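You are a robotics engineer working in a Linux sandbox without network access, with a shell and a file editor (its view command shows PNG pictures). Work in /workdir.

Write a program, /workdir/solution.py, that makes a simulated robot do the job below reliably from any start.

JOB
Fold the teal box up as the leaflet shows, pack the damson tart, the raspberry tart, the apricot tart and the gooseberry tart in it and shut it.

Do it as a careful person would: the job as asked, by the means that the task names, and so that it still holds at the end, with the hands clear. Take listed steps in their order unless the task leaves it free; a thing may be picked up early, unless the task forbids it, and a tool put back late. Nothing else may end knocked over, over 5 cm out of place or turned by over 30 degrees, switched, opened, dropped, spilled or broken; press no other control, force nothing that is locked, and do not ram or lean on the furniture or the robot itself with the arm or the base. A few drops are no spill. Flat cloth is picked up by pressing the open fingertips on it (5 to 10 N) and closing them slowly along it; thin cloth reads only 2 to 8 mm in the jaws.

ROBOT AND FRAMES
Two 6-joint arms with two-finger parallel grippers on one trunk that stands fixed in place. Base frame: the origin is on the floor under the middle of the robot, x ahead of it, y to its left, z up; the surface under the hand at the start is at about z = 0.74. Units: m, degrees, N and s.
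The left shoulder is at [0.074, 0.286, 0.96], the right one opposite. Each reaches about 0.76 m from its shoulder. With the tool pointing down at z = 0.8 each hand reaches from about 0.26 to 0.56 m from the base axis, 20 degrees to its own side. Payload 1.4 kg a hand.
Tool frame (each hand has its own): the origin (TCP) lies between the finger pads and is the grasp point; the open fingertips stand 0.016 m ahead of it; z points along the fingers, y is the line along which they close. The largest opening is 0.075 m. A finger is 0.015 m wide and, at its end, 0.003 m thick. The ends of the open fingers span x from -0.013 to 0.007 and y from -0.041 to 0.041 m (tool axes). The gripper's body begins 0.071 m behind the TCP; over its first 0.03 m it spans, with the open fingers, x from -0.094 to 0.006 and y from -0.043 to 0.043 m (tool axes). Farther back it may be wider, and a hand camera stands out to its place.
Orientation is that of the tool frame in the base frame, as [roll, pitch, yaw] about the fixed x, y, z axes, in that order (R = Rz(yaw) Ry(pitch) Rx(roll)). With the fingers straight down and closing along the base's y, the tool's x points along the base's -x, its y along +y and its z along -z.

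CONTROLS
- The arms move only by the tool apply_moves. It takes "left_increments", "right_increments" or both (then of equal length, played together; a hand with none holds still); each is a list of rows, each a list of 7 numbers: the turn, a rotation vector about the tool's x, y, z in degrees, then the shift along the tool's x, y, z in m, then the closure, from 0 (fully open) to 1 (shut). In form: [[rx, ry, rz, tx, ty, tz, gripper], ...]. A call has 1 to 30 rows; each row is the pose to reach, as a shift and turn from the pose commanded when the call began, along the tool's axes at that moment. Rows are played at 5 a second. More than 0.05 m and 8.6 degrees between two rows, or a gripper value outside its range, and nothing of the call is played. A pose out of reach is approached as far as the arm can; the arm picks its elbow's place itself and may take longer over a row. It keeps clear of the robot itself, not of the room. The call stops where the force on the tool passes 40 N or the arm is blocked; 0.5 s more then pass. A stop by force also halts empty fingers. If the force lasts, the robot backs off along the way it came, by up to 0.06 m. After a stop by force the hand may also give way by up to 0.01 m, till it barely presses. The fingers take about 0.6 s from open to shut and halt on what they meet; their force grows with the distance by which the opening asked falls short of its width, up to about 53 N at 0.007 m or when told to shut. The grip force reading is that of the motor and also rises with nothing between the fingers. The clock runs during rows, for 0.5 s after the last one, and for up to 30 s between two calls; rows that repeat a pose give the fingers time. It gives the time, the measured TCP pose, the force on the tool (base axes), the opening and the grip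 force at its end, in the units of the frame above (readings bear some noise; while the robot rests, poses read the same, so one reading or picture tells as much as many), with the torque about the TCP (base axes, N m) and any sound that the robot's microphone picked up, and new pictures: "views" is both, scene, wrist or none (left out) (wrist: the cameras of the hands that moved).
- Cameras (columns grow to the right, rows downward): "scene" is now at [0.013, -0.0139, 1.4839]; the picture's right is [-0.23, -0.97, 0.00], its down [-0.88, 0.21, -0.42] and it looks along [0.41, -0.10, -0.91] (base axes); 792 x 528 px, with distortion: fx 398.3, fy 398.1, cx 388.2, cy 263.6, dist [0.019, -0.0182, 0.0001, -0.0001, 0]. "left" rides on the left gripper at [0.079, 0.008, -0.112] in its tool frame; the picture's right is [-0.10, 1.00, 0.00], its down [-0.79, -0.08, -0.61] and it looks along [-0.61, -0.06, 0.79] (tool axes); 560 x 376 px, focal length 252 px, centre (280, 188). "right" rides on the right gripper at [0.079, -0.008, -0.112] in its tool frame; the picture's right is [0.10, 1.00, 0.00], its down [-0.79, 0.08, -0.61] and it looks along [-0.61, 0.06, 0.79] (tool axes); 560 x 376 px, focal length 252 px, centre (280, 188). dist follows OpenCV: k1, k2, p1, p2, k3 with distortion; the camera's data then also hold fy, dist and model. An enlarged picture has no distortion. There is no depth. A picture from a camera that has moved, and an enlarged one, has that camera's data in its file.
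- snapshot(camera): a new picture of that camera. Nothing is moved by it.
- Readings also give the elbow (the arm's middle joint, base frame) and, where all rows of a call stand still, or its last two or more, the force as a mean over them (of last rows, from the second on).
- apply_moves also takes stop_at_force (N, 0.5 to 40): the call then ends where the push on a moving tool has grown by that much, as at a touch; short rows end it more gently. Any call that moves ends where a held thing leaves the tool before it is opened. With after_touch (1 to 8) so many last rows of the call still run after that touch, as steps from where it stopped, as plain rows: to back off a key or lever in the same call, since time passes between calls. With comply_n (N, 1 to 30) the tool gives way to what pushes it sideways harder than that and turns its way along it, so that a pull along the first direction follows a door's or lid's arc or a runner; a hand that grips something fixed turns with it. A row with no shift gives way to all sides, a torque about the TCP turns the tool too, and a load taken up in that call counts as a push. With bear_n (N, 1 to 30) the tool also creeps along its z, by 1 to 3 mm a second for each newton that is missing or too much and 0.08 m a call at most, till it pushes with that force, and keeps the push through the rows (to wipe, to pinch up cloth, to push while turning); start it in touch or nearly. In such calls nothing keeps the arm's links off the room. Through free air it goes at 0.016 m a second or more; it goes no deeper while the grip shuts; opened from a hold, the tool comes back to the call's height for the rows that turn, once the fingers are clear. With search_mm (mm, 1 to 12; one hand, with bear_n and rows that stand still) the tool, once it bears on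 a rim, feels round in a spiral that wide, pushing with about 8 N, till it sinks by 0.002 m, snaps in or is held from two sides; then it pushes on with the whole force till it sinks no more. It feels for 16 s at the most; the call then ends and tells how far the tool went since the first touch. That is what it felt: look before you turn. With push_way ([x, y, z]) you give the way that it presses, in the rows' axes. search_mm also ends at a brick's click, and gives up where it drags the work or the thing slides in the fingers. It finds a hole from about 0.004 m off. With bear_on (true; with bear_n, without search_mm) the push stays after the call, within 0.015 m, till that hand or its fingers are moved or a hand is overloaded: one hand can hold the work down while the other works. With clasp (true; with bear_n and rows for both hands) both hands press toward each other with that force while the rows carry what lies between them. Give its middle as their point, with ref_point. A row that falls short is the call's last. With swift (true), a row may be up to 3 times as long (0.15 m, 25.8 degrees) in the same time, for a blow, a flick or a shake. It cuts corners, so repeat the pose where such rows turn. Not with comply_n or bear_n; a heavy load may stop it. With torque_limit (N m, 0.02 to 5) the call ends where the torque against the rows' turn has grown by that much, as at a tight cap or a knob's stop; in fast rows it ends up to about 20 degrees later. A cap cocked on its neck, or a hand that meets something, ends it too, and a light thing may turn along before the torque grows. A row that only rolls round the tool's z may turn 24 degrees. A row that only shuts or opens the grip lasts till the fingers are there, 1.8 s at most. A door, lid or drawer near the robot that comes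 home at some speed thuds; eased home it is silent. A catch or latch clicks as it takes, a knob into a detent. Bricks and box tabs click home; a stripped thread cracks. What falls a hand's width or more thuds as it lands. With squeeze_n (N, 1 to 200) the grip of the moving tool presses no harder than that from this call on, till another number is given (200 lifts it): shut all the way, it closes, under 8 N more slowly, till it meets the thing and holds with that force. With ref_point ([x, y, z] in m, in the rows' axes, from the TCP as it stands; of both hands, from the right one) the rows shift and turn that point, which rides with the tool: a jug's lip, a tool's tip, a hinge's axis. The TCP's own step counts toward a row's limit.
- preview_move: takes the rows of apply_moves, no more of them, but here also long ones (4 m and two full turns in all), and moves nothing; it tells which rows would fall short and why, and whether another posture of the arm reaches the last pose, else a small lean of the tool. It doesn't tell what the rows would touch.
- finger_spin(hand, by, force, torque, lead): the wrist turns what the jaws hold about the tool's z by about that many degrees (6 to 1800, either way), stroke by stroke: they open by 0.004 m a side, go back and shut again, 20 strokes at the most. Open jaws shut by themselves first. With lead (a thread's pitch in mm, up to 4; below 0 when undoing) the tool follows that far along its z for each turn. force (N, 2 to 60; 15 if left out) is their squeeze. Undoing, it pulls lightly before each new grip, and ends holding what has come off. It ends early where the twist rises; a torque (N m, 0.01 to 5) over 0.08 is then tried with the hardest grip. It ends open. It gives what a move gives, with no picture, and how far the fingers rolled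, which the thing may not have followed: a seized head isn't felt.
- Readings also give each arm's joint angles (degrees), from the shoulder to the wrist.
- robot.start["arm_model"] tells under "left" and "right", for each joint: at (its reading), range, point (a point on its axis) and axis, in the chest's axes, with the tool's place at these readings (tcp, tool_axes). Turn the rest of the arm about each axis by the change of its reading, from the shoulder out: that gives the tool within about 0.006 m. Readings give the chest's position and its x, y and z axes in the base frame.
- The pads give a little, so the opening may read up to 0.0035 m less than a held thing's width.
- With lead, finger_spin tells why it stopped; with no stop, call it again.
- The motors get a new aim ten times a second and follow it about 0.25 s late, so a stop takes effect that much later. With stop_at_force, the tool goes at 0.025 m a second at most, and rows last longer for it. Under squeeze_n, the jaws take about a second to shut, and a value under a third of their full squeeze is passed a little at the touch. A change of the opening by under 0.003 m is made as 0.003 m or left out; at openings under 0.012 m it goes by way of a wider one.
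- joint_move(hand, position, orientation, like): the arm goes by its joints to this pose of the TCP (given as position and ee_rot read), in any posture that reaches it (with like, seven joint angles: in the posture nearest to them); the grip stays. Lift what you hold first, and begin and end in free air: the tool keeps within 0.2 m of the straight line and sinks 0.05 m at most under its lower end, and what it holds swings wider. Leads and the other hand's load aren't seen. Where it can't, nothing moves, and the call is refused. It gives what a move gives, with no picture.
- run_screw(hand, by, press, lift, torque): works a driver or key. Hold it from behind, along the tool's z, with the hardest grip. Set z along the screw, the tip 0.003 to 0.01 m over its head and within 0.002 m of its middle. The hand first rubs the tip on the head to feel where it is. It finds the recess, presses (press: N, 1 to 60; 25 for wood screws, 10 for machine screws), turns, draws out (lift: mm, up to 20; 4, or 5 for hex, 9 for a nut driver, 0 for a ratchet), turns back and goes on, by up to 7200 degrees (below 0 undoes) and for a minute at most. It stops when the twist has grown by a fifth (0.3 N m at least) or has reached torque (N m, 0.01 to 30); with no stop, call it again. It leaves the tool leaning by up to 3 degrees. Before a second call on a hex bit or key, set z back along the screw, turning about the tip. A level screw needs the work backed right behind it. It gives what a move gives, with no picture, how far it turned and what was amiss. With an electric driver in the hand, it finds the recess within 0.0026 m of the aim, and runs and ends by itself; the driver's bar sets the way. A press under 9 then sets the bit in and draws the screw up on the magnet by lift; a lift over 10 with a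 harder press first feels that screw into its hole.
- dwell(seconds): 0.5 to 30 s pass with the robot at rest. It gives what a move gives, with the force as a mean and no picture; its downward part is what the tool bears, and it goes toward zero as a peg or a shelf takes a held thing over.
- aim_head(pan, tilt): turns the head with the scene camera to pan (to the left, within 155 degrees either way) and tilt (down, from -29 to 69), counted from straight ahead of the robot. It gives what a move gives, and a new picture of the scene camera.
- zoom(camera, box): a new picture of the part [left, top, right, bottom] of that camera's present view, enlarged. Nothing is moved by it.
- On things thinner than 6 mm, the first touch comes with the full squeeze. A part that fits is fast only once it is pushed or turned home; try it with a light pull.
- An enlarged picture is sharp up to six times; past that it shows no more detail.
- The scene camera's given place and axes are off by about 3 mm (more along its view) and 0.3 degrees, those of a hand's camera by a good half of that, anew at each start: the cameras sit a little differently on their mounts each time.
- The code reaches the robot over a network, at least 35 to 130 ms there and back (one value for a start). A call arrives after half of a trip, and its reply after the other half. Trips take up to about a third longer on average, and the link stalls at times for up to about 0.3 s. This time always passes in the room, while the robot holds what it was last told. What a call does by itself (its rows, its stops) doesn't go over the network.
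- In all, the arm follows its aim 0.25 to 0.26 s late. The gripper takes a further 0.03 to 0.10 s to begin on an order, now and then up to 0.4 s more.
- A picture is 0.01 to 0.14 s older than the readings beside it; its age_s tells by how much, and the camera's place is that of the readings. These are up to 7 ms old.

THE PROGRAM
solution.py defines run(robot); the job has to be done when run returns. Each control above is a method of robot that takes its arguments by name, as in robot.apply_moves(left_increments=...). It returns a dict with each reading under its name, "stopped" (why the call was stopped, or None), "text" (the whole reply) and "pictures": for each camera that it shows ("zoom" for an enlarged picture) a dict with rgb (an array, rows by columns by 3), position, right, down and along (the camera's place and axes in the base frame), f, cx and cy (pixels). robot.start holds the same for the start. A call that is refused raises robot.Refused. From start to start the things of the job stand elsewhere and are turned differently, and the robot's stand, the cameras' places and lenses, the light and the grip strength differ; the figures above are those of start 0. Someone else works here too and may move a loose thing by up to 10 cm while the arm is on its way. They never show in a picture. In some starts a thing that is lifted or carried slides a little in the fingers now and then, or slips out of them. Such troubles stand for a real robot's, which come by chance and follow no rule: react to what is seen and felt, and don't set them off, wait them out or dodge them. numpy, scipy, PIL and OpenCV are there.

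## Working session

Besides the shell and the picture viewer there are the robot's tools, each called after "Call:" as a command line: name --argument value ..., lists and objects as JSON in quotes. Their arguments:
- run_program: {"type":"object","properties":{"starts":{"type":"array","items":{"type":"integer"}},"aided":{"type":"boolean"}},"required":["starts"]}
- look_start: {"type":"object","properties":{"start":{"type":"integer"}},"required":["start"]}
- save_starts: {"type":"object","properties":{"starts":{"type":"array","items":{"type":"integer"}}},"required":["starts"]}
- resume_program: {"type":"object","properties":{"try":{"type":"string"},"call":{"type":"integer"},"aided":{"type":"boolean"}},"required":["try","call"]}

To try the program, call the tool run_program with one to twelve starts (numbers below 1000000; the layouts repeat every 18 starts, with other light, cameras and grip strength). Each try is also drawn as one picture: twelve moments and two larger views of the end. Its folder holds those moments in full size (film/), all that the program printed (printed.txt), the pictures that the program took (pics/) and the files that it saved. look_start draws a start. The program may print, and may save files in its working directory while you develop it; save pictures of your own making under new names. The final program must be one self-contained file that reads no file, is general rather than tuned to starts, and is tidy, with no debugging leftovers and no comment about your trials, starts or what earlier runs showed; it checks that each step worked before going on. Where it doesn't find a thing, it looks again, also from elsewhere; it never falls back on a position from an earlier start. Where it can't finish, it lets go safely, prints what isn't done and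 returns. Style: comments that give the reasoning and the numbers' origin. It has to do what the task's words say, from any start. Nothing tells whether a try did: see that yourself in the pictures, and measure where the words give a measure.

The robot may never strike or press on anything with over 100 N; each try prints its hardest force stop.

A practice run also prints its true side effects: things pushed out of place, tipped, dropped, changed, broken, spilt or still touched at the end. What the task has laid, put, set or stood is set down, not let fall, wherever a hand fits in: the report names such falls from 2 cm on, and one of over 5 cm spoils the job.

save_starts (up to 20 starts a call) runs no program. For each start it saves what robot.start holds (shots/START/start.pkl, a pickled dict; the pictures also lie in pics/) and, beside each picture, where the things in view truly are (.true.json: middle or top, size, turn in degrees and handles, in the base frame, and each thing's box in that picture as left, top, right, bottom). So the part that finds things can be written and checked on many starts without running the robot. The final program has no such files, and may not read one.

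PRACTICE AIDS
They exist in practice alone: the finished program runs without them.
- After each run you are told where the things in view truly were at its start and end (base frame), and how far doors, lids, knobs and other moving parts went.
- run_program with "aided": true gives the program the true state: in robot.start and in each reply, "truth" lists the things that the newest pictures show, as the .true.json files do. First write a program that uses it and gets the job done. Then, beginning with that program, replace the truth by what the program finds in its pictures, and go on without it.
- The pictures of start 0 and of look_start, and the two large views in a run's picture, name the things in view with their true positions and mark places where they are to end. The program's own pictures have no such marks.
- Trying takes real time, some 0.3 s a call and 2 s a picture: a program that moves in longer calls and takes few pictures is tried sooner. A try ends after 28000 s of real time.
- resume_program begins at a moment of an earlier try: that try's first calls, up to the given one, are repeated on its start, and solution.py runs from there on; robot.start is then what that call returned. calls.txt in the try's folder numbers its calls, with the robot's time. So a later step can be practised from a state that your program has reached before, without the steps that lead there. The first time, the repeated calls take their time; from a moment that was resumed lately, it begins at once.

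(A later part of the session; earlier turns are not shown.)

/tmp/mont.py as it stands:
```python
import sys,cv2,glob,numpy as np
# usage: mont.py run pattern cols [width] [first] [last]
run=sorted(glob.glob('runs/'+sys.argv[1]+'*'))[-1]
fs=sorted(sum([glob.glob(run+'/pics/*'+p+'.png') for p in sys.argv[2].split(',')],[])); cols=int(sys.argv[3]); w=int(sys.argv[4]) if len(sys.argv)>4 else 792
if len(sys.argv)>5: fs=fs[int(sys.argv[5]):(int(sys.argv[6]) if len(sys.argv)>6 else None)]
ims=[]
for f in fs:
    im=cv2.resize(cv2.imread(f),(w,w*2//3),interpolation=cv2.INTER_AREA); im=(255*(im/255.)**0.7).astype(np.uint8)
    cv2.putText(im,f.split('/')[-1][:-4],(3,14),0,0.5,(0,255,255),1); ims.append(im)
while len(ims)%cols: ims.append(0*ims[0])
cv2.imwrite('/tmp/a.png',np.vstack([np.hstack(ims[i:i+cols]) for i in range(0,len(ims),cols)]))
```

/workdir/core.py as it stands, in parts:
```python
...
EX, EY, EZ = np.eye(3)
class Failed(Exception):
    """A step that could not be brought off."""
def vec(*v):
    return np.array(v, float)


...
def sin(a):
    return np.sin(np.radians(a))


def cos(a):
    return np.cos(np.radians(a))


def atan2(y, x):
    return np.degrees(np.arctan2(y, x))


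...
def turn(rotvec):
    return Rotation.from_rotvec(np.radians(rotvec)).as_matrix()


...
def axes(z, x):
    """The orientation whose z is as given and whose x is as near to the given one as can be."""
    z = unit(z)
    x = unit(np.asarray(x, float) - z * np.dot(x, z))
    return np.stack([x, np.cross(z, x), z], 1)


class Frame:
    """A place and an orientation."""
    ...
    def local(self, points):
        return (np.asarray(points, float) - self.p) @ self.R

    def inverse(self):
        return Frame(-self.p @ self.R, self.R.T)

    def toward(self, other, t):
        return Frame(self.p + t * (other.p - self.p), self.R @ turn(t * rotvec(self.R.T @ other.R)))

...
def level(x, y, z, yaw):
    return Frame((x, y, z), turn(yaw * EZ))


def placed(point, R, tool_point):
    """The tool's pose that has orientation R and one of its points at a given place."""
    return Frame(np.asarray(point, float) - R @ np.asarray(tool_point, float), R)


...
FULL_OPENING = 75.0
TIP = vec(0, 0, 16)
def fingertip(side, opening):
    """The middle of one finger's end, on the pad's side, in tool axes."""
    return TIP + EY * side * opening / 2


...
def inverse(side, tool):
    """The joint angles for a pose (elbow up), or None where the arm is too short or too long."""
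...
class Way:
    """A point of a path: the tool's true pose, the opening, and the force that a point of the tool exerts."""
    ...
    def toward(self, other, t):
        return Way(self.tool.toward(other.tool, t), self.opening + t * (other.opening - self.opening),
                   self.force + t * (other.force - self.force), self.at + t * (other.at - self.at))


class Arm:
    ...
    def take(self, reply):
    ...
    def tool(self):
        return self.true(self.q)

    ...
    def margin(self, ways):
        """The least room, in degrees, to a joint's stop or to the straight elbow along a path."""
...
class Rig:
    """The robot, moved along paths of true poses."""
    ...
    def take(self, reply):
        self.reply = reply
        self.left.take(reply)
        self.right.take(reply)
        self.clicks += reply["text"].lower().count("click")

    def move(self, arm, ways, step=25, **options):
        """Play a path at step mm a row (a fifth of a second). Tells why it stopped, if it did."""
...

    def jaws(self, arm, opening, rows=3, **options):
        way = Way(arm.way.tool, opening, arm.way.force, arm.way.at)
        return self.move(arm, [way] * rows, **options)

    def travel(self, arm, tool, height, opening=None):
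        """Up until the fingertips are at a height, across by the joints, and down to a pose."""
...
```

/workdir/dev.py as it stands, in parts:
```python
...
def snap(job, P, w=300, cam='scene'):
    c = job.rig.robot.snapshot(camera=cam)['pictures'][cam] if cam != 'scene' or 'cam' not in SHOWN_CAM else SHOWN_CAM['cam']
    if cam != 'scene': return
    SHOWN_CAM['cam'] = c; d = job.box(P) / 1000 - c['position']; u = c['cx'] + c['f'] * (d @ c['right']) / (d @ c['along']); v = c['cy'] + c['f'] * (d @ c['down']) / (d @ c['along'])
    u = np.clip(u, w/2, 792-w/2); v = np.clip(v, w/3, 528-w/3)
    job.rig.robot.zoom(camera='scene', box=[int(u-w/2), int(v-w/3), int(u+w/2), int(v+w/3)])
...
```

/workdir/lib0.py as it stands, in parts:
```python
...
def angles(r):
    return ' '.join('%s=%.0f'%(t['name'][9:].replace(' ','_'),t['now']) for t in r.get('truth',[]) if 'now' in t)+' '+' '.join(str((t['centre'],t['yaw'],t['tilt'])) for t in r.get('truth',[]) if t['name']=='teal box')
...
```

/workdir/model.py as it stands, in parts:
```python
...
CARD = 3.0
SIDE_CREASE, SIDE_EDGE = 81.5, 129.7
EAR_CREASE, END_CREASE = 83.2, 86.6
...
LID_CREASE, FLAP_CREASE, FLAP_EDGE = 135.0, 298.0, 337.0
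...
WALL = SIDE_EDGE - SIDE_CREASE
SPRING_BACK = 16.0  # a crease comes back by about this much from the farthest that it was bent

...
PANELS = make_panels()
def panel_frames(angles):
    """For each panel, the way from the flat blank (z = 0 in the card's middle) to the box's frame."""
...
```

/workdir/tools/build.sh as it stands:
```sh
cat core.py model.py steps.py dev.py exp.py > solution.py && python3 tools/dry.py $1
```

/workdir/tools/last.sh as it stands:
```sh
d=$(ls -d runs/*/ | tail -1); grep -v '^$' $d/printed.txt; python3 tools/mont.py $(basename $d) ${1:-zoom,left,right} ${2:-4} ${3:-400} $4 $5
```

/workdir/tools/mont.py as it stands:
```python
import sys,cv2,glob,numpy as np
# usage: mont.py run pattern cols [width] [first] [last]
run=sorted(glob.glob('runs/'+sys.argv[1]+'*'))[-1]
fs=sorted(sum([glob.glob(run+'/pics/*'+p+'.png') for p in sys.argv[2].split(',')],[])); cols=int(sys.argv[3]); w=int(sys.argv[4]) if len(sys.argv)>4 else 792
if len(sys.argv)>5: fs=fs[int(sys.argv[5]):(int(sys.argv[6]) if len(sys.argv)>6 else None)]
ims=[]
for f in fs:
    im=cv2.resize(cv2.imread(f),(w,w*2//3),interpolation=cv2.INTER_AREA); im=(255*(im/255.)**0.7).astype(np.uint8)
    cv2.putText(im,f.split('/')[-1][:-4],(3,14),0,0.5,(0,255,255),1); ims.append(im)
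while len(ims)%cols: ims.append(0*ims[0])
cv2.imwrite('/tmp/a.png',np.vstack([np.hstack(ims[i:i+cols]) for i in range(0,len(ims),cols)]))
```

```bash
cd /workdir
cat > steps.py <<'E'


# ---------------------------------------------------------------- folding

def gripper_outline(opening):
    """Points on the hand, in tool axes, apart from the fingers' ends."""
    fingers = [(x, s * (opening / 2 + thick), z) for s in (1, -1)
               for x, z, thick in ((6, -12, 7), (-30, -12, 7), (6, -50, 23), (-60, -42, 20))]
    body = [(x, s * 45, z) for s in (1, -1) for x, z in ((8, -58), (-97, -54), (8, -160), (-97, -160))]
    camera = [(104, s * 22, z) for s in (1, -1) for z in (-103, -137)]
    return np.array(fingers + body + camera, float)


def hold(point, heading, flip, pitch=0.0):
    """A grip on the faces of the card, in the flat blank's axes: where the fingers end and which way they point.

    With pitch the hand leans toward its camera's side, in the card's plane.
    """
    z = vec(cos(heading), sin(heading), 0)
    return placed((*point, 0), axes(z, flip * np.cross(EZ, z)) @ turn(-pitch * EY), TIP)


class Job:
    PINCH_PRESS = 28.0    # at a friction of 0.6 the inner finger then bears the squeeze
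    PINCH_SQUEEZE = 14.0
    GRIP = 30.0

    def __init__(self, robot):
        self.rig = Rig(robot)
        self.left, self.right = self.rig.left, self.rig.right
        self.box, self.angles = None, {name: 0.0 for name in PANELS if name != "base"}

    def panel(self, name, box=None, **angles):
        """From the flat blank's axes to the robot's, for one panel; the box and its angles may be supposed others."""
        return (box or self.box) * panel_frames({**self.angles, **angles})[name]

    def choose(self, arm, plans):
        """Of (cost, ways, ...) the one that keeps off the joints' stops and the table at the least cost."""
        def worth(plan):
            ways = plan[1]
            height = min(way.tool(gripper_outline(way.opening or 0))[:, 2].min() for way in ways) - self.box.p[2]
            return min(arm.margin(ways), height, 10) - plan[0]

        best = max(plans, key=worth)
        if worth(best) + best[0] < 0:
            raise Failed("the %s hand finds no way to the box" % arm.name)
        return best[1:]

    def pinch(self, arm, name, places, end=46.0):
        """Raise a panel that lies on the table, far enough for a finger to get under it.

        One finger presses on the card inside the crease, the other squeezes the panel's edge, and the hand
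        rolls about the first. The forces stay within the hand, so neither the light blank nor the soft arm
        has to take them. The edge creeps off the fingertip within seconds, so it is one quick stroke.
        """
        inset, first = 13.0, -3.0  # rolled back at first, so that the outer finger reaches the table
        length = reach_of(name)

        def chord(angle):
            """From the inner fingertip to the lower corner of the edge: how far out and how far up."""
            return (inset + length * cos(angle) + CARD / 2 * sin(angle),
                    length * sin(angle) - CARD / 2 * (1 + cos(angle)))

        out, up = chord(self.angles[name])
        on_pad = max(up * cos(first) - out * sin(first), 0)
        stroke = []
        for out, up in map(chord, np.linspace(self.angles[name], end, 9)):
            width = np.sqrt(out ** 2 + up ** 2 - on_pad ** 2)
            stroke.append((atan2(up, out) - atan2(on_pad, width), width))
        (_, width), (last, narrow) = stroke[0], stroke[-1]
        wide = min(width + 12, FULL_OPENING)

        def plan(along, finger):
            crease = self.panel(PANELS[name][0]) * crease_frame(name, along)

            def way(roll, width, opening, press=0.0, lift=0.0):
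                at = fingertip(finger, width)
                R = turn(roll * EY) @ axes(-EZ, finger * EY)
                return Way(crease * placed((inset, 0, CARD / 2 + lift), R, at), opening, -press * EZ, at)

            return [way(first, wide, wide, lift=12), way(first, wide, wide, lift=-1),
                    way(first, wide, wide, self.PINCH_PRESS), way(first, width, width - 2, self.PINCH_PRESS),
                    *[way(roll, w, 0, self.PINCH_PRESS) for roll, w in stroke[1:]],
                    way(last, narrow + 14, narrow + 14, 8), way(last, narrow + 14, narrow + 14, lift=-1),
                    way(last / 2, narrow + 14, narrow + 14, lift=45)]

        ways, = self.choose(arm, [(cost, plan(along, finger)) for cost, along in places for finger in (1, -1)])
        rig = self.rig
        rig.travel(arm, ways[0].tool, self.box.p[2] + 75, wide)
        rig.move(arm, ways[1:3], step=5, squeeze_n=self.PINCH_SQUEEZE)
        rig.move(arm, [ways[3]] * 2, step=8)
        rig.jaws(arm, 0, rows=1)
        rig.move(arm, ways[4:-3] + [ways[-4]] * 4)
        arm.way.opening = narrow
        rig.move(arm, [ways[-3]] * 2, step=10)
        rig.move(arm, ways[-2:], step=15)

    def bend(self, arm, name, grips, end, goal=None, seconds=4.0, rest=None):
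        """Take a panel by its faces and turn it about its crease, while the table keeps the rest from turning.

        A grip is (cost, hold, angle): the panel comes to that angle as the fingers close. With a goal the
        blank is drawn there on the way.
        """
        start, goal = self.angles[name], goal or self.box
        rest = max(start, KEPT * end) if rest is None else rest

        def plan(grip, angle):
            def way(angle, opening=0.0, box=goal, press=0.0):
                return Way(self.panel(name, box, **{name: angle}) * grip, opening, -press * EZ)

            # The panel lies aslant between the open fingers, its edge on the outer pad.
            slant, aligned = angle - start, way(angle, box=self.box).tool
            edge = crease_frame(name, crease_frame(name).local(grip(TIP))[1])((-reach_of(name), 0, 0))
            depth = np.linalg.norm(edge - grip(TIP))
            opening = depth * abs(np.tan(np.radians(slant))) + 24
            inward = self.panel(name, **{name: angle}).R @ EZ
            shift = self.panel(name)(edge) - self.panel(name, **{name: angle})(edge)
            around = aligned + (shift + inward * (opening / 2 - 12))
            upright = max(angle, min(end, 80))
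            off = way(rest, 40.0)
            return ([Way(around + -(depth + 15) * around.R[:, 2], opening), Way(around, opening),
                     Way(aligned + shift + inward * (opening / 2 - 12), opening - 16),
                     way(angle, box=self.box, press=3), way(upright, box=self.box, press=3)]
                    + [way(upright, box=self.box.toward(goal, t), press=2) for t in (0.25, 0.5, 0.75, 1)]
                    + [way(a, press=5) for a in np.linspace(upright, end, 7)[1:]]
                    + [way(a) for a in np.linspace(end, rest, 5)[1:]]
                    + [off, Way(off.tool + -(depth + 15) * off.tool.R[:, 2], 40.0)])

        ways, = self.choose(arm, [(cost, plan(grip, angle)) for cost, grip, angle in grips])
        rig = self.rig
        rig.travel(arm, ways[0].tool, self.box.p[2] + 75, ways[0].opening)
        rig.move(arm, ways[1:3], step=10, squeeze_n=self.GRIP)
        rig.jaws(arm, 0, rows=1)
        rig.move(arm, ways[3:15], step=18)
        rig.wait(seconds)
        rig.move(arm, ways[15:19])
        rig.jaws(arm, 40, rows=2)
        rig.move(arm, ways[20:])
        self.box, self.angles[name] = goal, rest

    def from_edge(self, name, places):
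        """Grips that reach in over a panel's outer edge, with the hand leaning as far out as the panel needs."""
        start, length, grips = self.angles[name], reach_of(name), []
        for angle in sorted({max(start, a) for a in (55, 62, 70, 80)}):
            if angle - start > 56:  # with a friction of 0.6 the fingers would squeeze the panel out
                continue
            depth = min(25, (length * sin(start) - 3) / sin(angle))
            for cost, along in places:
                crease = crease_frame(name, along)
                for flip in (1, -1):
                    for pitch in (0, 25):
                        grips.append((cost + (angle - start) / 12 + pitch / 12,
                                      hold(crease((depth - length, 0, 0))[:2], crease.yaw, flip, pitch), angle))
        return grips

    def raise_side(self, name, goal):
        places = [(abs(along) / 50, along) for along in (-60, 0, 60)]
        for _ in range(5):
            self.look()
            angle = self.angles[name]
            if angle > 72:
                return
            if angle < 14:
                self.pinch(self.left, name, places)
            else:
                self.bend(self.left, name, self.from_edge(name, places), 134, goal, seconds=7)
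        raise Failed("a side does not stay up")

    def fold_ear(self, name):
        across, along = (1 if name[-1] == "R" else -1), (1 if name[0] == "b" else -1)
        for _ in range(3):
            self.look()
            if self.angles[name] > 76:
                return
            grips = []
            for flip in (1, -1):
                # The fingers widen to one side; they have to stay clear of the side wall.
                outward = hold((0, 0), 90 + 90 * across, flip).R[1, 0] * along < 0
                point = (across * (SIDE_EDGE - 24), along * (EAR_CREASE + (28 if outward else 42)))
                grips.append((0 if outward else 1, hold(point, 90 + 90 * across, flip), self.angles[name]))
            self.bend(self.left, name, grips, 145, seconds=6)
        raise Failed("an ear does not stay in")
E
python3 - <<'E'
s=open('/workdir/model.py').read()
s=s.replace('SPRING_BACK = 16.0  # a crease comes back by about this much from the farthest that it was bent','KEPT = 0.58  # a crease that is held for some seconds keeps this share of the farthest that it was bent')
s+='''

def crease_frame(name, along=0.0):
    """A frame on a panel's crease, in the flat blank's axes: x away from the panel, y the crease's axis."""
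    _, point, axis, _ = PANELS[name]
    y = vec(*axis, 0)
    return Frame(vec(*point, 0) + along * np.abs(y), np.stack([np.cross(y, EZ), y, EZ], 1))


def reach_of(name):
    """How far a panel's outer edge is from its crease."""
    return -crease_frame(name).local([(x, y, 0) for x, y in PANELS[name][3]])[:, 0].min()
'''
open('/workdir/model.py','w').write(s)
s=open('/workdir/core.py').read()
s=s.replace('''    def jaws(self''','''    def wait(self, seconds):
        self.take(self.robot.dwell(seconds=seconds))

    def jaws(self''')
open('/workdir/core.py','w').write(s)
s=open('/workdir/steps.py').read()
s=s.replace("edge = crease_frame(name, crease_frame(name).local(grip(TIP))[1])((-reach_of(name), 0, 0))\n            depth = np.linalg.norm(edge - grip(TIP))",
"""crease = crease_frame(name)
            edge = crease((-reach_of(name), crease.local(grip(TIP))[1], 0))
            depth = min(np.linalg.norm(edge - grip(TIP)), 30)""")
s=s.replace("        rig.move(arm, ways[-2:], step=15)\n","        rig.move(arm, ways[-2:], step=15)\n        self.angles[name] = 18.0\n")
s=s.replace("off = way(rest, 40.0)","off = way(rest, 40.0)")
open('/workdir/steps.py','w').write(s)
E
cat > exp.py <<'E'
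def main(job):
    goal=level(335,230,740,0)
    job.raise_side('sideL',goal)
    job.raise_side('sideR',goal)
    job.fold_ear('fearL')
    job.fold_ear('fearR')
E
sh tools/build.sh
```

```text
END t114 box 335.0 230.0 y0.0 t0 | sideR=78 fearR=84 sideL=78 fearL=84
```

Call:
resume_program --try "003_start2" --call 2 --aided true

```text
start 2: the program ran to its end; ended at 169 s after 53 calls; force stops 0; side effects: none; picture: runs/034_start2/film.png
truly, at the start (base frame, m): teal box middle [0.435, 0.058, 0.741], turned 6.0 degrees; damson tart middle [0.435, -0.321, 0.761], turned -39.0 degrees; teal box inside top [0.435, 0.06, 0.743], turned 6.0 degrees; raspberry tart middle [0.501, -0.374, 0.761], turned -16.0 degrees; apricot tart middle [0.492, -0.251, 0.761], turned 7.0 degrees; gooseberry tart middle [0.557, -0.304, 0.761], turned 30.0 degrees; teal box left side middle [0.33, 0.048, 0.741], turned to 0.0 degrees (shut 90.0, open 0.0); teal box left front ear middle [0.341, -0.064, 0.741], turned to -0.0 degrees (shut 90.0, open 0.0); teal box left back ear middle [0.319, 0.158, 0.741], turned to 0.0 degrees (shut 90.0, open 0.0); teal box front wall middle [0.446, -0.052, 0.741], turned to -0.0 degrees (shut 90.0, open 0.0); teal box back wall middle [0.424, 0.169, 0.741], turned to -0.0 degrees (shut 90.0, open 0.0); cooling board middle [0.496, -0.312, 0.746], turned -39.0 degrees; teal box wall top middle [0.448, -0.079, 0.741], turned to -0.0 degrees (shut 90.0, open 0.0); teal box inner wall middle [0.451, -0.106, 0.741], turned to 0.0 degrees (shut 90.0, open 0.0); teal box left lid wing middle [0.319, 0.268, 0.741], turned to 0.0 degrees (shut 90.0, open 0.0); teal box right side middle [0.54, 0.069, 0.741], turned to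 0.0 degrees (shut 90.0, open 0.0)
truly, at the end (base frame, m): teal box middle [0.344, 0.245, 0.742], turned -3.0 degrees; damson tart middle [0.435, -0.321, 0.761], turned -39.0 degrees; teal box inside top [0.344, 0.247, 0.743], turned -3.0 degrees; raspberry tart middle [0.501, -0.374, 0.761], turned -16.0 degrees; apricot tart middle [0.492, -0.251, 0.761], turned 7.0 degrees; gooseberry tart middle [0.557, -0.304, 0.761], turned 30.0 degrees; teal box right front ear middle [0.397, 0.153, 0.771], turned to 78.7 degrees (shut 90.0, open 0.0); teal box front wall middle [0.338, 0.134, 0.742], turned to 0.1 degrees (shut 90.0, open 0.0); teal box wall top middle [0.337, 0.107, 0.742], turned to -0.0 degrees (shut 90.0, open 0.0); teal box right side middle [0.43, 0.24, 0.765], turned to 78.4 degrees (shut 90.0, open 0.0); teal box inner wall middle [0.335, 0.08, 0.742], turned to -0.0 degrees (shut 90.0, open 0.0); teal box left front ear middle [0.281, 0.161, 0.771], turned to 81.4 degrees (shut 90.0, open 0.0); teal box left side middle [0.258, 0.25, 0.765], turned to 78.0 degrees (shut 90.0, open 0.0); teal box right back ear middle [0.436, 0.35, 0.765], turned to -0.1 degrees (shut 90.0, open 0.0); teal box back wall middle [0.35, 0.356, 0.742], turned to -0.0 degrees (shut 90.0, open 0.0); teal box left back ear middle [0.264, 0.36, 0.765], turned to 0.1 degrees (shut 90.0, open 0.0)
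truly, parts that move: teal box left side turns from 90 (shut) to 0 (open) degrees: 0 at the start, 0 to 132.9 on the way, 78 at the end; teal box left front ear turns from 90 (shut) to 0 (open) degrees: -0 at the start, -0.3 to 141.8 on the way, 81.4 at the end; teal box left back ear turns from 90 (shut) to 0 (open) degrees: 0 at the start, 0 to 0.1 on the way, 0.1 at the end; teal box front wall turns from 90 (shut) to 0 (open) degrees: -0 at the start, -0 to 0.2 on the way, 0.1 at the end; teal box back wall turns from 90 (shut) to 0 (open) degrees: -0 at the start, -0 to 0.4 on the way, -0 at the end; teal box wall top turns from 90 (shut) to 0 (open) degrees: -0 at the start, -0 to -0 on the way, -0 at the end; teal box inner wall turns from 90 (shut) to 0 (open) degrees: 0 at the start, 0 to 0 on the way, -0 at the end; teal box left lid wing turns from 90 (shut) to 0 (open) degrees: 0 at the start, 0 to 0 on the way, 0 at the end
0.  1.  0.] o40.3 g0  
bend:l t139 box 335.3 236.8 y2.4 t0 |  | at [-70.  -87.2  75.2] e [-0.2  0.8  0.2] F [ 2. -2. -2.] o40.3 g0  
bend:l t146 box 335.3 236.8 y2.4 t0 |  | at [  92.5 -123.8   57.1] e [-0.1  1.4  0.4] F [ 0. -2.  2.] o25.9 g0  
bend:l t148 box 335.3 236.8 y2.4 t0 |  | at [  86.8 -124.7   24.4] e [ 0.5  0.5 -0.8] F [-2.  1. -0.] o11.2 g0  
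bend:l t150 box 336.9 236.2 y2.6 t0 |  | at [  84.8 -124.5   24.8] e [ 0.4  0.3 -0.4] F [ 1.  0. -0.] o2.2 g32  
bend:l t157 box 342.2 246.9 y-3.3 t0 | fearR=137 | at [ 59.4 -52.1  29.2] e [-1.5  0.7 -0.8] F [-4.  0.  3.] o2.2 g32  
bend:l t167 box 344.0 245.0 y-3.1 t0 | fearR=79 | at [ 46.  -89.9  34.1] e [0.7 1.5 0.6] F [-3.  1. -1.] o2.2 g32  
bend:l t168 box 344.0 244.9 y-3.2 t0 |  | at [ 46.2 -89.8  33.7] e [0.8 1.5 0.2] F [-2.  0. -1.] o40.3 g0  
bend:l t169 box 344.0 244.9 y-3.2 t0 |  | at [ 50.4 -91.5  63.8] e [-1.3 -0.8 -1.1] F [-0.  0. -3.] o40.3 g0  
END t169 box 344.0 244.9 y-3.2 t0 | sideR=78 fearR=79 sideL=78 fearL=81
```

```bash
cd /workdir && d=$(ls -d runs/*/ | tail -1); grep -v '^$' $d/printed.txt | cut -c1-170
```

```text
pinch:l t13 box 435.0 58.3 y5.6 t0 |  | at [-103.9   58.7   14.1] e [ 1.2 -1.3  1. ] F [0. 0. 2.] o74.9 g0  
pinch:l t15 box 435.0 58.3 y5.6 t0 |  | at [-75.7  60.8  -1.9] e [-7.2  0.8 -4.9] F [ 6. -0. 34.] o74.2 g0  
pinch:l t17 box 433.4 58.0 y5.5 t0 |  | at [-74.6  62.2  -1.9] e [-7.7  2.1 -4.9] F [ 2. -2. 33.] o61.4 g16  
pinch:l t23 box 433.4 58.0 y5.5 t0 |  | at [-74.3  62.1  -1.9] e [-7.4  2.1 -4.9] F [-2.  1. 32.] o61.4 g14  
pinch:l t26 box 434.8 58.1 y5.5 t0 | sideL=17 | at [-66.9  60.5  -4.2] e [ 1.5  0.5 -7.2] F [ 5. -5. 23.] o34.9 g0  
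pinch:l t28 box 434.4 58.1 y5.4 t0 |  | at [-75.   61.    5.3] e [-6.9  1.1  2.3] F [-2.  0.  8.] o71.4 g0  
pinch:l t29 box 434.6 58.3 y5.4 t0 |  | at [-68.4  59.   48.1] e [-0.1 -0.7  0.1] F [ 5. -3. -2.] o71.7 g0  
bend:l t32 box 434.7 58.4 y5.4 t0 |  | at [-134.2    0.5   32.1] e [-2.4  0.5  0.9] F [-1.  4.  2.] o35.8 g0  
bend:l t34 box 434.7 58.4 y5.4 t0 |  | at [-119.2    0.9   10.3] e [-4.   1.   2.7] F [-1. -2. -1.] o19.2 g0  
bend:l t36 box 445.5 60.9 y5.6 t0 | sideL=28 | at [-118.5   -0.3   16.2] e [7.7 0.8 8.6] F [ 0. -3.  5.] o8.0 g25  
bend:l t42 box 333.5 227.1 y-0.7 t0 | sideL=133 | at [-56.1   3.   27.4] e [0.1 0.7 1.3] F [-4.  1.  6.] o2.2 g29  
bend:l t52 box 331.5 228.7 y-0.3 t0 | sideL=79 | at [-88.7   2.7  37.8] e [-3.3  1.9  2.8] F [-5. -3. 23.] o2.2 g30  
bend:l t54 box 331.6 228.7 y-0.3 t0 | sideL=78 | at [-86.7   0.6  35.9] e [-1.3 -0.3  1. ] F [-2. -2.  4.] o40.3 g0  
bend:l t55 box 331.6 228.7 y-0.3 t0 |  | at [-92.2   0.4  62.7] e [-0.6 -0.3 -0.5] F [ 2.  0. -2.] o40.3 g0  
pinch:l t66 box 331.5 228.8 y-0.4 t0 |  | at [106.2  -0.7  12.8] e [ 1.  -0.6 -0.3] F [0. 0. 3.] o73.0 g0  
pinch:l t69 box 331.5 228.8 y-0.4 t0 |  | at [66.9  3.  -1.3] e [-1.7  3.2 -4.3] F [-5. -0. 30.] o72.6 g0  
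pinch:l t70 box 332.2 228.6 y-0.2 t0 |  | at [67.3  1.4 -0.4] e [-0.6  1.5 -3.4] F [ 3.  2. 30.] o61.1 g0  
pinch:l t76 box 332.2 228.6 y-0.2 t0 |  | at [65.4  2.2 -0.5] e [-2.5  2.3 -3.5] F [ 4.  1. 30.] o57.6 g15  
pinch:l t79 box 330.9 229.2 y-0.3 t0 | sideR=16 | at [57.1  3.  -5.9] e [-12.1   3.5  -8.9] F [-3.  0. 24.] o33.0 g0  
pinch:l t81 box 331.1 229.2 y-0.3 t0 |  | at [72.1  1.2  4.3] e [3.2 1.8 1.3] F [-8.  3. 19.] o71.0 g0  
pinch:l t82 box 331.9 228.7 y-0.3 t0 |  | at [67.5  0.8 49.7] e [-0.7  0.9  1.7] F [-5.  0.  0.] o71.4 g0  
bend:l t90 box 331.9 228.7 y-0.3 t0 |  | at [124.7   0.2  32.3] e [-1.   0.2  0.5] F [-7.  1.  1.] o38.4 g0  
bend:l t92 box 331.9 228.7 y-0.3 t0 |  | at [116.8   0.5   8.6] e [0.1 0.4 1.5] F [-4.  2.  1.] o24.0 g0  
bend:l t94 box 330.8 229.5 y-0.5 t0 | sideR=24 | at [116.    0.4  13.8] e [-1.8  0.9  6.7] F [ 8. -2.  6.] o14.1 g27  
bend:l t99 box 339.8 232.5 y-1.6 t0 | sideR=134 | at [51.9 -1.2 28.2] e [ 0.8 -0.2  0.2] F [-2.  0.  6.] o2.2 g28  
bend:l t109 box 339.7 230.9 y-0.8 t0 | sideR=79 | at [88.2  1.7 38.7] e [3.5 1.4 1.2] F [-5.  1.  3.] o2.2 g27  
bend:l t110 box 339.7 230.9 y-0.9 t0 |  | at [87.3  0.6 38.1] e [2.7 0.2 0.6] F [-2.  1.  2.] o40.3 g0  
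bend:l t111 box 339.7 230.9 y-0.9 t0 |  | at [89.4  1.2 60.7] e [-0.8  0.7 -2.5] F [ 0.  0. -1.] o40.3 g0  
bend:l t115 box 339.7 230.9 y-0.9 t0 |  | at [ -97.5 -112.2   69.4] e [-1.1 -1.   0.3] F [-0. -0.  3.] o25.3 g0  
bend:l t118 box 339.7 230.9 y-0.9 t0 |  | at [ -86.9 -111.9   25.1] e [-0.2 -0.7 -0. ] F [-1. -1. -1.] o10.6 g0  
bend:l t119 box 340.4 231.0 y-0.7 t0 |  | at [ -87.9 -111.9   25. ] e [-0.3 -0.8 -0.1] F [-0. -1.  0.] o2.2 g32  
bend:l t127 box 335.0 236.9 y2.2 t0 | fearL=142 | at [-70.4 -60.5  28. ] e [-0.7  2.  -0.6] F [ 1. -1.  9.] o2.2 g32  
bend:l t137 box 335.3 236.8 y2.4 t0 | fearL=81 | at [-60.  -87.8  30.2] e [ 0.2  0.8 -1. ] F [-3.  4.  4.] o2.2 g32  
bend:l t138 box 335.3 236.8 y2.4 t0 |  | at [-59.9 -87.5  30.4] e [ 0.2  1.1 -0.8] F [-0.  1.  0.] o40.3 g0  
bend:l t139 box 335.3 236.8 y2.4 t0 |  | at [-70.  -87.2  75.2] e [-0.2  0.8  0.2] F [ 2. -2. -2.] o40.3 g0  
bend:l t146 box 335.3 236.8 y2.4 t0 |  | at [  92.5 -123.8   57.1] e [-0.1  1.4  0.4] F [ 0. -2.  2.] o25.9 g0  
bend:l t148 box 335.3 236.8 y2.4 t0 |  | at [  86.8 -124.7   24.4] e [ 0.5  0.5 -0.8] F [-2.  1. -0.] o11.2 g0  
bend:l t150 box 336.9 236.2 y2.6 t0 |  | at [  84.8 -124.5   24.8] e [ 0.4  0.3 -0.4] F [ 1.  0. -0.] o2.2 g32  
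bend:l t157 box 342.2 246.9 y-3.3 t0 | fearR=137 | at [ 59.4 -52.1  29.2] e [-1.5  0.7 -0.8] F [-4.  0.  3.] o2.2 g32  
bend:l t167 box 344.0 245.0 y-3.1 t0 | fearR=79 | at [ 46.  -89.9  34.1] e [0.7 1.5 0.6] F [-3.  1. -1.] o2.2 g32  
bend:l t168 box 344.0 244.9 y-3.2 t0 |  | at [ 46.2 -89.8  33.7] e [0.8 1.5 0.2] F [-2.  0. -1.] o40.3 g0  
bend:l t169 box 344.0 244.9 y-3.2 t0 |  | at [ 50.4 -91.5  63.8] e [-1.3 -0.8 -1.1] F [-0.  0. -3.] o40.3 g0  
END t169 box 344.0 244.9 y-3.2 t0 | sideR=78 fearR=79 sideL=78 fearL=81
```

```bash
cd /workdir
tail -1 runs/034_start2/calls.txt
cat >> steps.py <<'E'

    def fold_front(self):
        """Lift the front wall against the ears and roll the inner wall over them, with the left hand holding the box."""
        rig, left, right, box = self.rig, self.left, self.right, self.box
        pivot = Frame((0, END_CREASE, 0))
        tilted = box * pivot * Frame(R=turn(-9 * EX)) * pivot.inverse()

        def holding(flip):
            grip = hold((25 - SIDE_EDGE, 60), 0, flip)
            grip = hold((25 - SIDE_EDGE, 60), 0, flip, 35 if grip.R[1, 0] > 0 else -20)
            at = self.panel("sideL") * grip
            return [Way(at + 45 * EZ, 30), Way(at, 30), Way(self.panel("sideL", sideL=90) * grip, 0, -4 * EZ),
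                    Way(self.panel("sideL", tilted, sideL=90) * grip, 0)]

        def rolling(pitch):
            def way(y, z, lean, opening):
                R = turn(lean * EX) @ axes(-EZ, -EX) @ turn(-pitch * EY)
                return Way(box * placed((0, y, z), R, fingertip(1, opening)), opening)

            return [way(*point) for point in (
                (-215, 45, 35, 0), (-205, 12, 35, 0), (-152, 12, 35, 0),
                (-128, 40, 25, 0), (-112, 70, 10, 30), (-87, 78, 0, 55), (-68, 72, 0, 55), (-60, 54, 0, 52),
                (-61, 35, 0, 38), (-66, 16, 0, 27), (-76, 16, 0, 13))]

        holds, = self.choose(left, [(0, holding(flip)) for flip in (1, -1)])
        rolls, = self.choose(right, [(pitch / 10, rolling(pitch)) for pitch in (0, 15, 25, 35)])
        rig.travel(left, holds[0].tool, box.p[2] + 75, 30)
        rig.move(left, holds[1:2], step=10, squeeze_n=self.GRIP)
        rig.jaws(left, 0, rows=1)
        rig.move(left, holds[2:], step=8)
        rig.travel(right, rolls[0].tool, box.p[2] + 75, 0)
        rig.move(right, rolls[1:3], step=10, squeeze_n=self.GRIP)
        rig.move(left, holds[2:3], step=8)
        for way in rolls[3:]:
            rig.move(right, [way], step=10)
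            snap(self, (0, -90, 30), 200)
        rig.jaws(right, 0, rows=3)
        snap(self, (0, -90, 30), 200)
        rig.jaws(right, 30, rows=3)
E
cat > exp.py <<'E'
def main(job):
    job.box=level(344,244.9,740,-3.2); job.angles.update(sideL=78,sideR=78,fearL=81,fearR=79); job.look()
    job.fold_front()
E
sh tools/build.sh
```

```text
55 169.1 s apply_moves
END t30 box 344.0 244.9 y-3.2 t0 | sideR=78 fearR=79 sideL=78 fearL=81
```

Call:
resume_program --try "034_start2" --call 55 --aided true

```text
start 2: the program ran to its end; ended at 213 s after 29 calls; force stops 1, the hardest at 44 N; side effects: sr box front is still touched; sr box inner is still touched; sr box left side is still touched; sr box left back ear is still touched; picture: runs/035_start2/film.png
truly, at the start (base frame, m): teal box middle [0.435, 0.058, 0.741], turned 6.0 degrees; damson tart middle [0.435, -0.321, 0.761], turned -39.0 degrees; teal box inside top [0.435, 0.06, 0.743], turned 6.0 degrees; raspberry tart middle [0.501, -0.374, 0.761], turned -16.0 degrees; apricot tart middle [0.492, -0.251, 0.761], turned 7.0 degrees; gooseberry tart middle [0.557, -0.304, 0.761], turned 30.0 degrees; teal box left side middle [0.33, 0.048, 0.741], turned to 0.0 degrees (shut 90.0, open 0.0); teal box left front ear middle [0.341, -0.064, 0.741], turned to -0.0 degrees (shut 90.0, open 0.0); teal box left back ear middle [0.319, 0.158, 0.741], turned to 0.0 degrees (shut 90.0, open 0.0); teal box front wall middle [0.446, -0.052, 0.741], turned to -0.0 degrees (shut 90.0, open 0.0); teal box back wall middle [0.424, 0.169, 0.741], turned to -0.0 degrees (shut 90.0, open 0.0); cooling board middle [0.496, -0.312, 0.746], turned -39.0 degrees; teal box wall top middle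 [0.448, -0.079, 0.741], turned to -0.0 degrees (shut 90.0, open 0.0); teal box inner wall middle [0.451, -0.106, 0.741], turned to 0.0 degrees (shut 90.0, open 0.0); teal box left lid wing middle [0.319, 0.268, 0.741], turned to 0.0 degrees (shut 90.0, open 0.0); teal box right side middle [0.54, 0.069, 0.741], turned to 0.0 degrees (shut 90.0, open 0.0)
truly, at the end (base frame, m): teal box middle [0.348, 0.253, 0.741], turned -2.0 degrees; damson tart middle [0.435, -0.321, 0.761], turned -39.0 degrees; teal box inside top [0.348, 0.254, 0.743], turned -2.0 degrees; raspberry tart middle [0.501, -0.374, 0.761], turned -16.0 degrees; apricot tart middle [0.492, -0.251, 0.761], turned 7.0 degrees; gooseberry tart middle [0.557, -0.304, 0.761], turned 30.0 degrees; teal box wall top middle [0.344, 0.169, 0.792], turned to 38.6 degrees (shut 90.0, open 0.0); teal box inner wall middle [0.345, 0.193, 0.786], turned to 72.1 degrees (shut 90.0, open 0.0); teal box front wall middle [0.344, 0.166, 0.766], turned to 90.3 degrees (shut 90.0, open 0.0); teal box left back ear middle [0.27, 0.366, 0.765], turned to 0.1 degrees (shut 90.0, open 0.0); teal box left front ear middle [0.292, 0.171, 0.766], turned to 89.8 degrees (shut 90.0, open 0.0); teal box left side middle [0.266, 0.256, 0.766], turned to 89.3 degrees (shut 90.0, open 0.0); teal box right front ear middle [0.4, 0.181, 0.764], turned to 118.2 degrees (shut 90.0, open 0.0); teal box back wall middle [0.352, 0.363, 0.742], turned to 0.0 degrees (shut 90.0, open 0.0); teal box right side middle [0.428, 0.249, 0.766], turned to 92.4 degrees (shut 90.0, open 0.0); teal box left lid wing middle [0.261, 0.476, 0.742], turned to 0.2 degrees (shut 90.0, open 0.0)
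truly, parts that move: teal box left side turns from 90 (shut) to 0 (open) degrees: 0 at the start, 0 to 132.9 on the way, 89.3 at the end; teal box left front ear turns from 90 (shut) to 0 (open) degrees: -0 at the start, -0.3 to 141.8 on the way, 89.8 at the end; teal box left back ear turns from 90 (shut) to 0 (open) degrees: 0 at the start, 0 to 0.1 on the way, 0.1 at the end; teal box front wall turns from 90 (shut) to 0 (open) degrees: -0 at the start, -0 to 90.6 on the way, 90.3 at the end; teal box back wall turns from 90 (shut) to 0 (open) degrees: -0 at the start, -0.1 to 2.5 on the way, 0 at the end; teal box wall top turns from 90 (shut) to 0 (open) degrees: -0 at the start, -0 to 77.9 on the way, 38.6 at the end; teal box inner wall turns from 90 (shut) to 0 (open) degrees: 0 at the start, -0.1 to 81.7 on the way, 72.1 at the end; teal box left lid wing turns from 90 (shut) to 0 (open) degrees: 0 at the start, 0 to 0.2 on the way, 0.2 at the end
5. -13.   2.] o54.7 g0  
fold_front:r t201 box 347.3 252.5 y-2.4 t0 | front=76 top=72 sideR=82 fearR=110 fearL=89 | at [ -2.7 -89.2  62.5] e [1.5 4.5 8.5] F [-2. -5.  6.] o51.8 g0  
fold_front:r t202 box 347.4 252.4 y-2.3 t0 | front=83 top=78 sideR=92 fearR=119 | at [ -2.4 -76.8  52.7] e [ 1.8 10.8 17.7] F [-4. -1. 19.] o37.4 g0  
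fold_front:r t204 box 347.5 252.5 y-2.3 t0 | top=75 inner=32 | at [ -4.1 -79.7  42.7] e [ 0.3  7.5 26.7] F [-12.  -6.  30.] o34.6 g24  
fold_front:r t205 box 347.6 252.4 y-2.3 t0 | top=73 inner=34 | at [ -3.9 -80.4  42.8] e [ 0.6  9.7 26.8] F [-10.  -2.  30.] o32.3 g26  
fold_front:r t212 box 347.6 252.4 y-2.3 t0 | front=91 top=29 inner=82 fearL=93 | at [ -3.4 -78.4  42.8] e [ 1.2 11.8 26.8] F [-10.  -1.  29.] o25.6 g28  
fold_front:r t213 box 347.6 252.5 y-2.3 t0 | top=39 inner=72 fearL=90 | at [ -1.  -74.7  42.4] e [ 3.6 15.5 26.4] F [-9. -3. 27.] o32.6 g13  
END t213 box 347.6 252.5 y-2.3 t0 | front=90 top=39 inner=72 sideR=92 fearR=118 sideL=89 fearL=90
```

```bash
cd /workdir && sh tools/last.sh zoom 3 500 | cut -c1-190
```

```text
fold_front:l t175 box 344.0 244.9 y-3.2 t0 | sideR=78 fearR=79 sideL=78 fearL=81 | at [-86.9  61.4  68.6] e [-0.6  1.5 -0.6] F [1. 1. 0.] o30.4 g0  
fold_front:l t177 box 344.0 244.9 y-3.2 t0 |  | at [-86.3  60.9  24.9] e [-0.   0.9  0.7] F [ 1. -0.  2.] o30.4 g0  
fold_front:l t179 box 346.4 244.5 y-3.1 t0 |  | at [-88.7  60.5  25.1] e [-0.1  0.1  0.9] F [-1. -1.  0.] o2.2 g31  
fold_front:l t182 box 346.4 246.2 y-3.3 t5 | back=2 lid=3 sideL=89 | at [-84.4  61.2  30.6] e [-0.5 -1.3  2. ] F [-1. -2.  2.] o2.2 g31  
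fold_front:r t188 box 346.7 246.4 y-3.3 t5 |  | at [  -1.  -215.3   44.3] e [ 1.2  1.4 -0.7] F [-1. -1.  3.] o0.0 g43  
fold_front:r t191 box 347.7 252.4 y-2.7 t3 | front=2 | at [  -2.2 -185.     7.1] e [0. 0. 0.] F [-2. -4.  4.] o0.0 g0 stopped in row 10 (right hand): the force on the tool passed 
fold_front:l t192 box 347.3 251.1 y-2.8 t0 | front=8 top=4 inner=3 | at [-83.9  59.9  23.9] e [ 0.1  5.7 -0.8] F [-0.  8.  8.] o2.6 g32  
fold_front:r t194 box 347.6 251.9 y-2.4 t0 | front=2 top=21 inner=16 | at [  -5.4 -174.1   23.2] e [ -0.4 -39.  -16.8] F [ -2. -15.   5.] o0.0 g0  
fold_front:r t196 box 347.4 252.5 y-2.4 t0 | front=24 top=46 inner=26 | at [  -5.7 -146.4   63.6] e [ -0.9 -11.8  -3.8] F [-2. -8. -0.] o29.8 g0  
fold_front:r t198 box 347.3 252.6 y-2.4 t0 | front=44 top=51 inner=27 fearL=86 | at [  -5.  -132.7   77.7] e [ -0.6 -10.4  -0.3] F [ -3. -11.   1.] o54.7 g0  
fold_front:r t199 box 347.4 252.5 y-2.3 t0 | front=52 top=67 inner=28 fearL=87 | at [  -5.4 -114.2   72.2] e [ -1.  -11.    0.2] F [ -5. -13.   2.] o54.7 g0  
fold_front:r t201 box 347.3 252.5 y-2.4 t0 | front=76 top=72 sideR=82 fearR=110 fearL=89 | at [ -2.7 -89.2  62.5] e [1.5 4.5 8.5] F [-2. -5.  6.] o51.8 g0  
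fold_front:r t202 box 347.4 252.4 y-2.3 t0 | front=83 top=78 sideR=92 fearR=119 | at [ -2.4 -76.8  52.7] e [ 1.8 10.8 17.7] F [-4. -1. 19.] o37.4 g0  
fold_front:r t204 box 347.5 252.5 y-2.3 t0 | top=75 inner=32 | at [ -4.1 -79.7  42.7] e [ 0.3  7.5 26.7] F [-12.  -6.  30.] o34.6 g24  
fold_front:r t205 box 347.6 252.4 y-2.3 t0 | top=73 inner=34 | at [ -3.9 -80.4  42.8] e [ 0.6  9.7 26.8] F [-10.  -2.  30.] o32.3 g26  
fold_front:r t212 box 347.6 252.4 y-2.3 t0 | front=91 top=29 inner=82 fearL=93 | at [ -3.4 -78.4  42.8] e [ 1.2 11.8 26.8] F [-10.  -1.  29.] o25.6 g28  
fold_front:r t213 box 347.6 252.5 y-2.3 t0 | top=39 inner=72 fearL=90 | at [ -1.  -74.7  42.4] e [ 3.6 15.5 26.4] F [-9. -3. 27.] o32.6 g13  
END t213 box 347.6 252.5 y-2.3 t0 | front=90 top=39 inner=72 sideR=92 fearR=118 sideL=89 fearL=90
```

View /tmp/a.png

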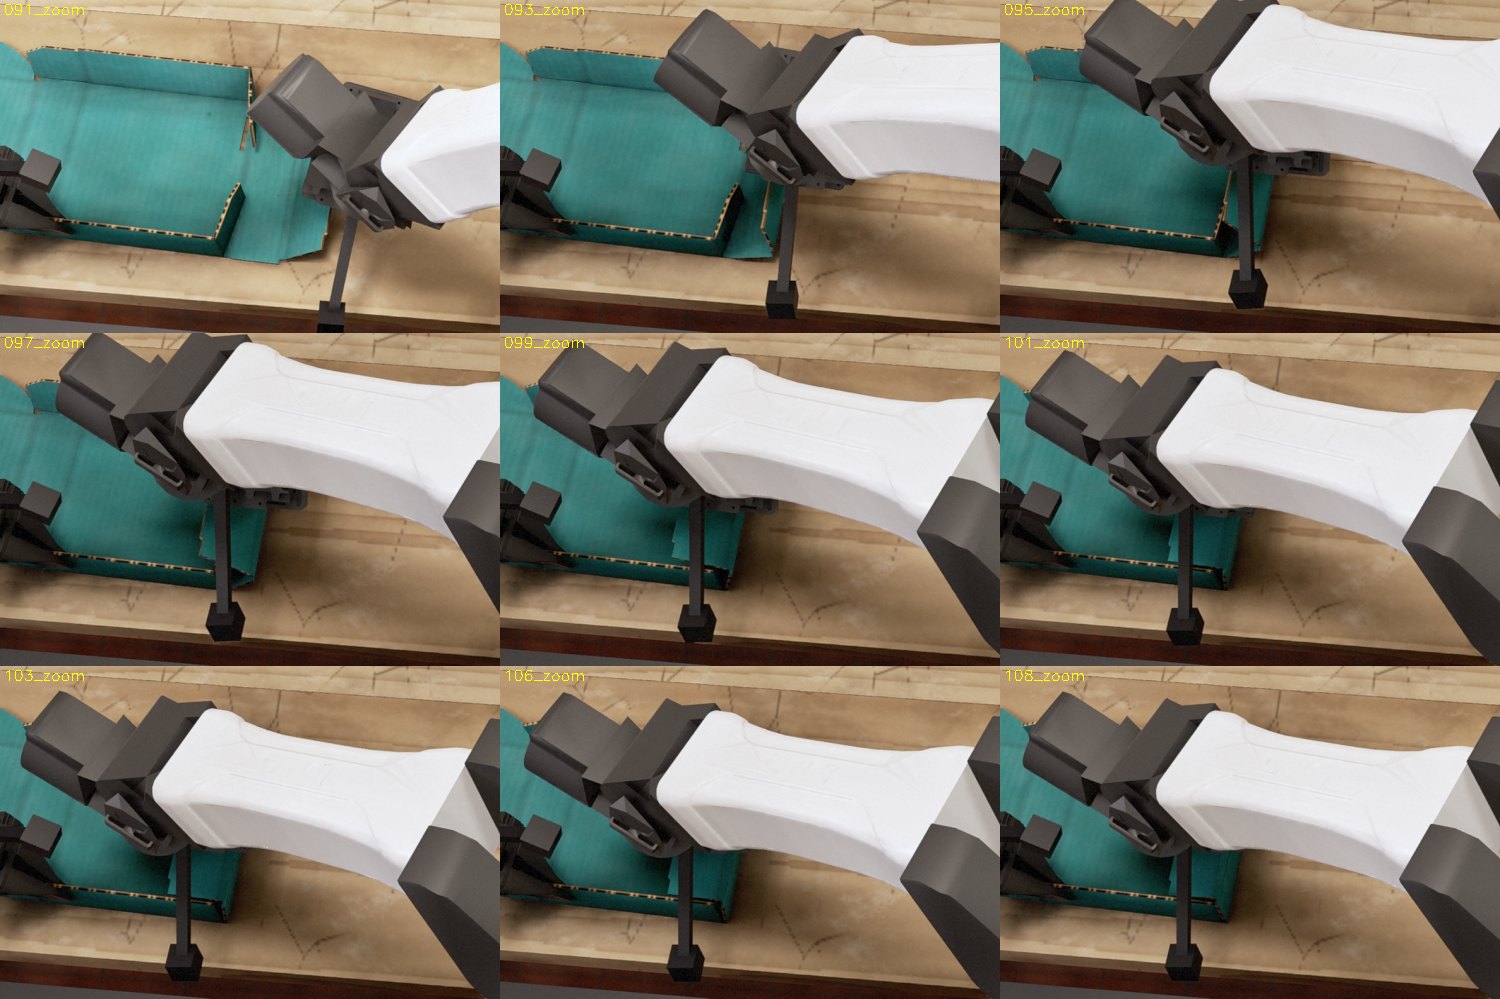

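```bash
cd /workdir
python3 - <<'E'
s=open('/workdir/steps.py').read()
s=s.replace("pivot = Frame((0, END_CREASE, 0))","pivot = Frame((0, FLAP_EDGE, 0))").replace("turn(-9 * EX)","turn(-6.5 * EX)")
a=s.index("        def rolling(pitch):"); b=s.index("        holds, =")
s=s[:a]+'''        def rolling(pitch):
            def way(y, z, lean, opening, push=0.0):
                R = turn(lean * EX) @ axes(-EZ, -EX) @ turn(-pitch * EY)
                at = fingertip(1, opening)
                return Way(box * placed((0, y, z), R, at), opening, push * box.R[:, 1], at)

            return [way(*point) for point in (
                (-215, 40, 40, 0), (-205, 18, 40, 0), (-170, 18, 40, 0),
                (-152, 45, 40, 0), (-122, 33, 40, 0), (-103, 40, 35, 0, 1), (-88, 42, 35, 0, 4),
                (-88, 64, 35, 45, 4), (-70, 64, 35, 45, 3), (-51, 62, 35, 45, 4), (-45, 50, 17, 45, 5), (-43, 35, 0, 45, 5),
                (-49, 22, 0, 39, 4), (-63, 15, 0, 25, 3), (-75, 15, 0, 13, 1))]

'''+s[b:]
s=s.replace("""            snap(self, (0, -90, 30), 200)
        rig.jaws(right, 0, rows=3)
        snap(self, (0, -90, 30), 200)
        rig.jaws(right, 30, rows=3)
""","""        rig.jaws(right, 0, rows=3)
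        rig.jaws(right, 30, rows=3)
        rig.move(right, [Way(right.way.tool + 60 * EZ)])
        snap(self, (0, -90, 30), 200)
""")
open('/workdir/steps.py','w').write(s)
E
sh tools/build.sh
```

```text
END t37 box 344.0 244.9 y-3.2 t0 | sideR=78 fearR=79 sideL=78 fearL=81
```

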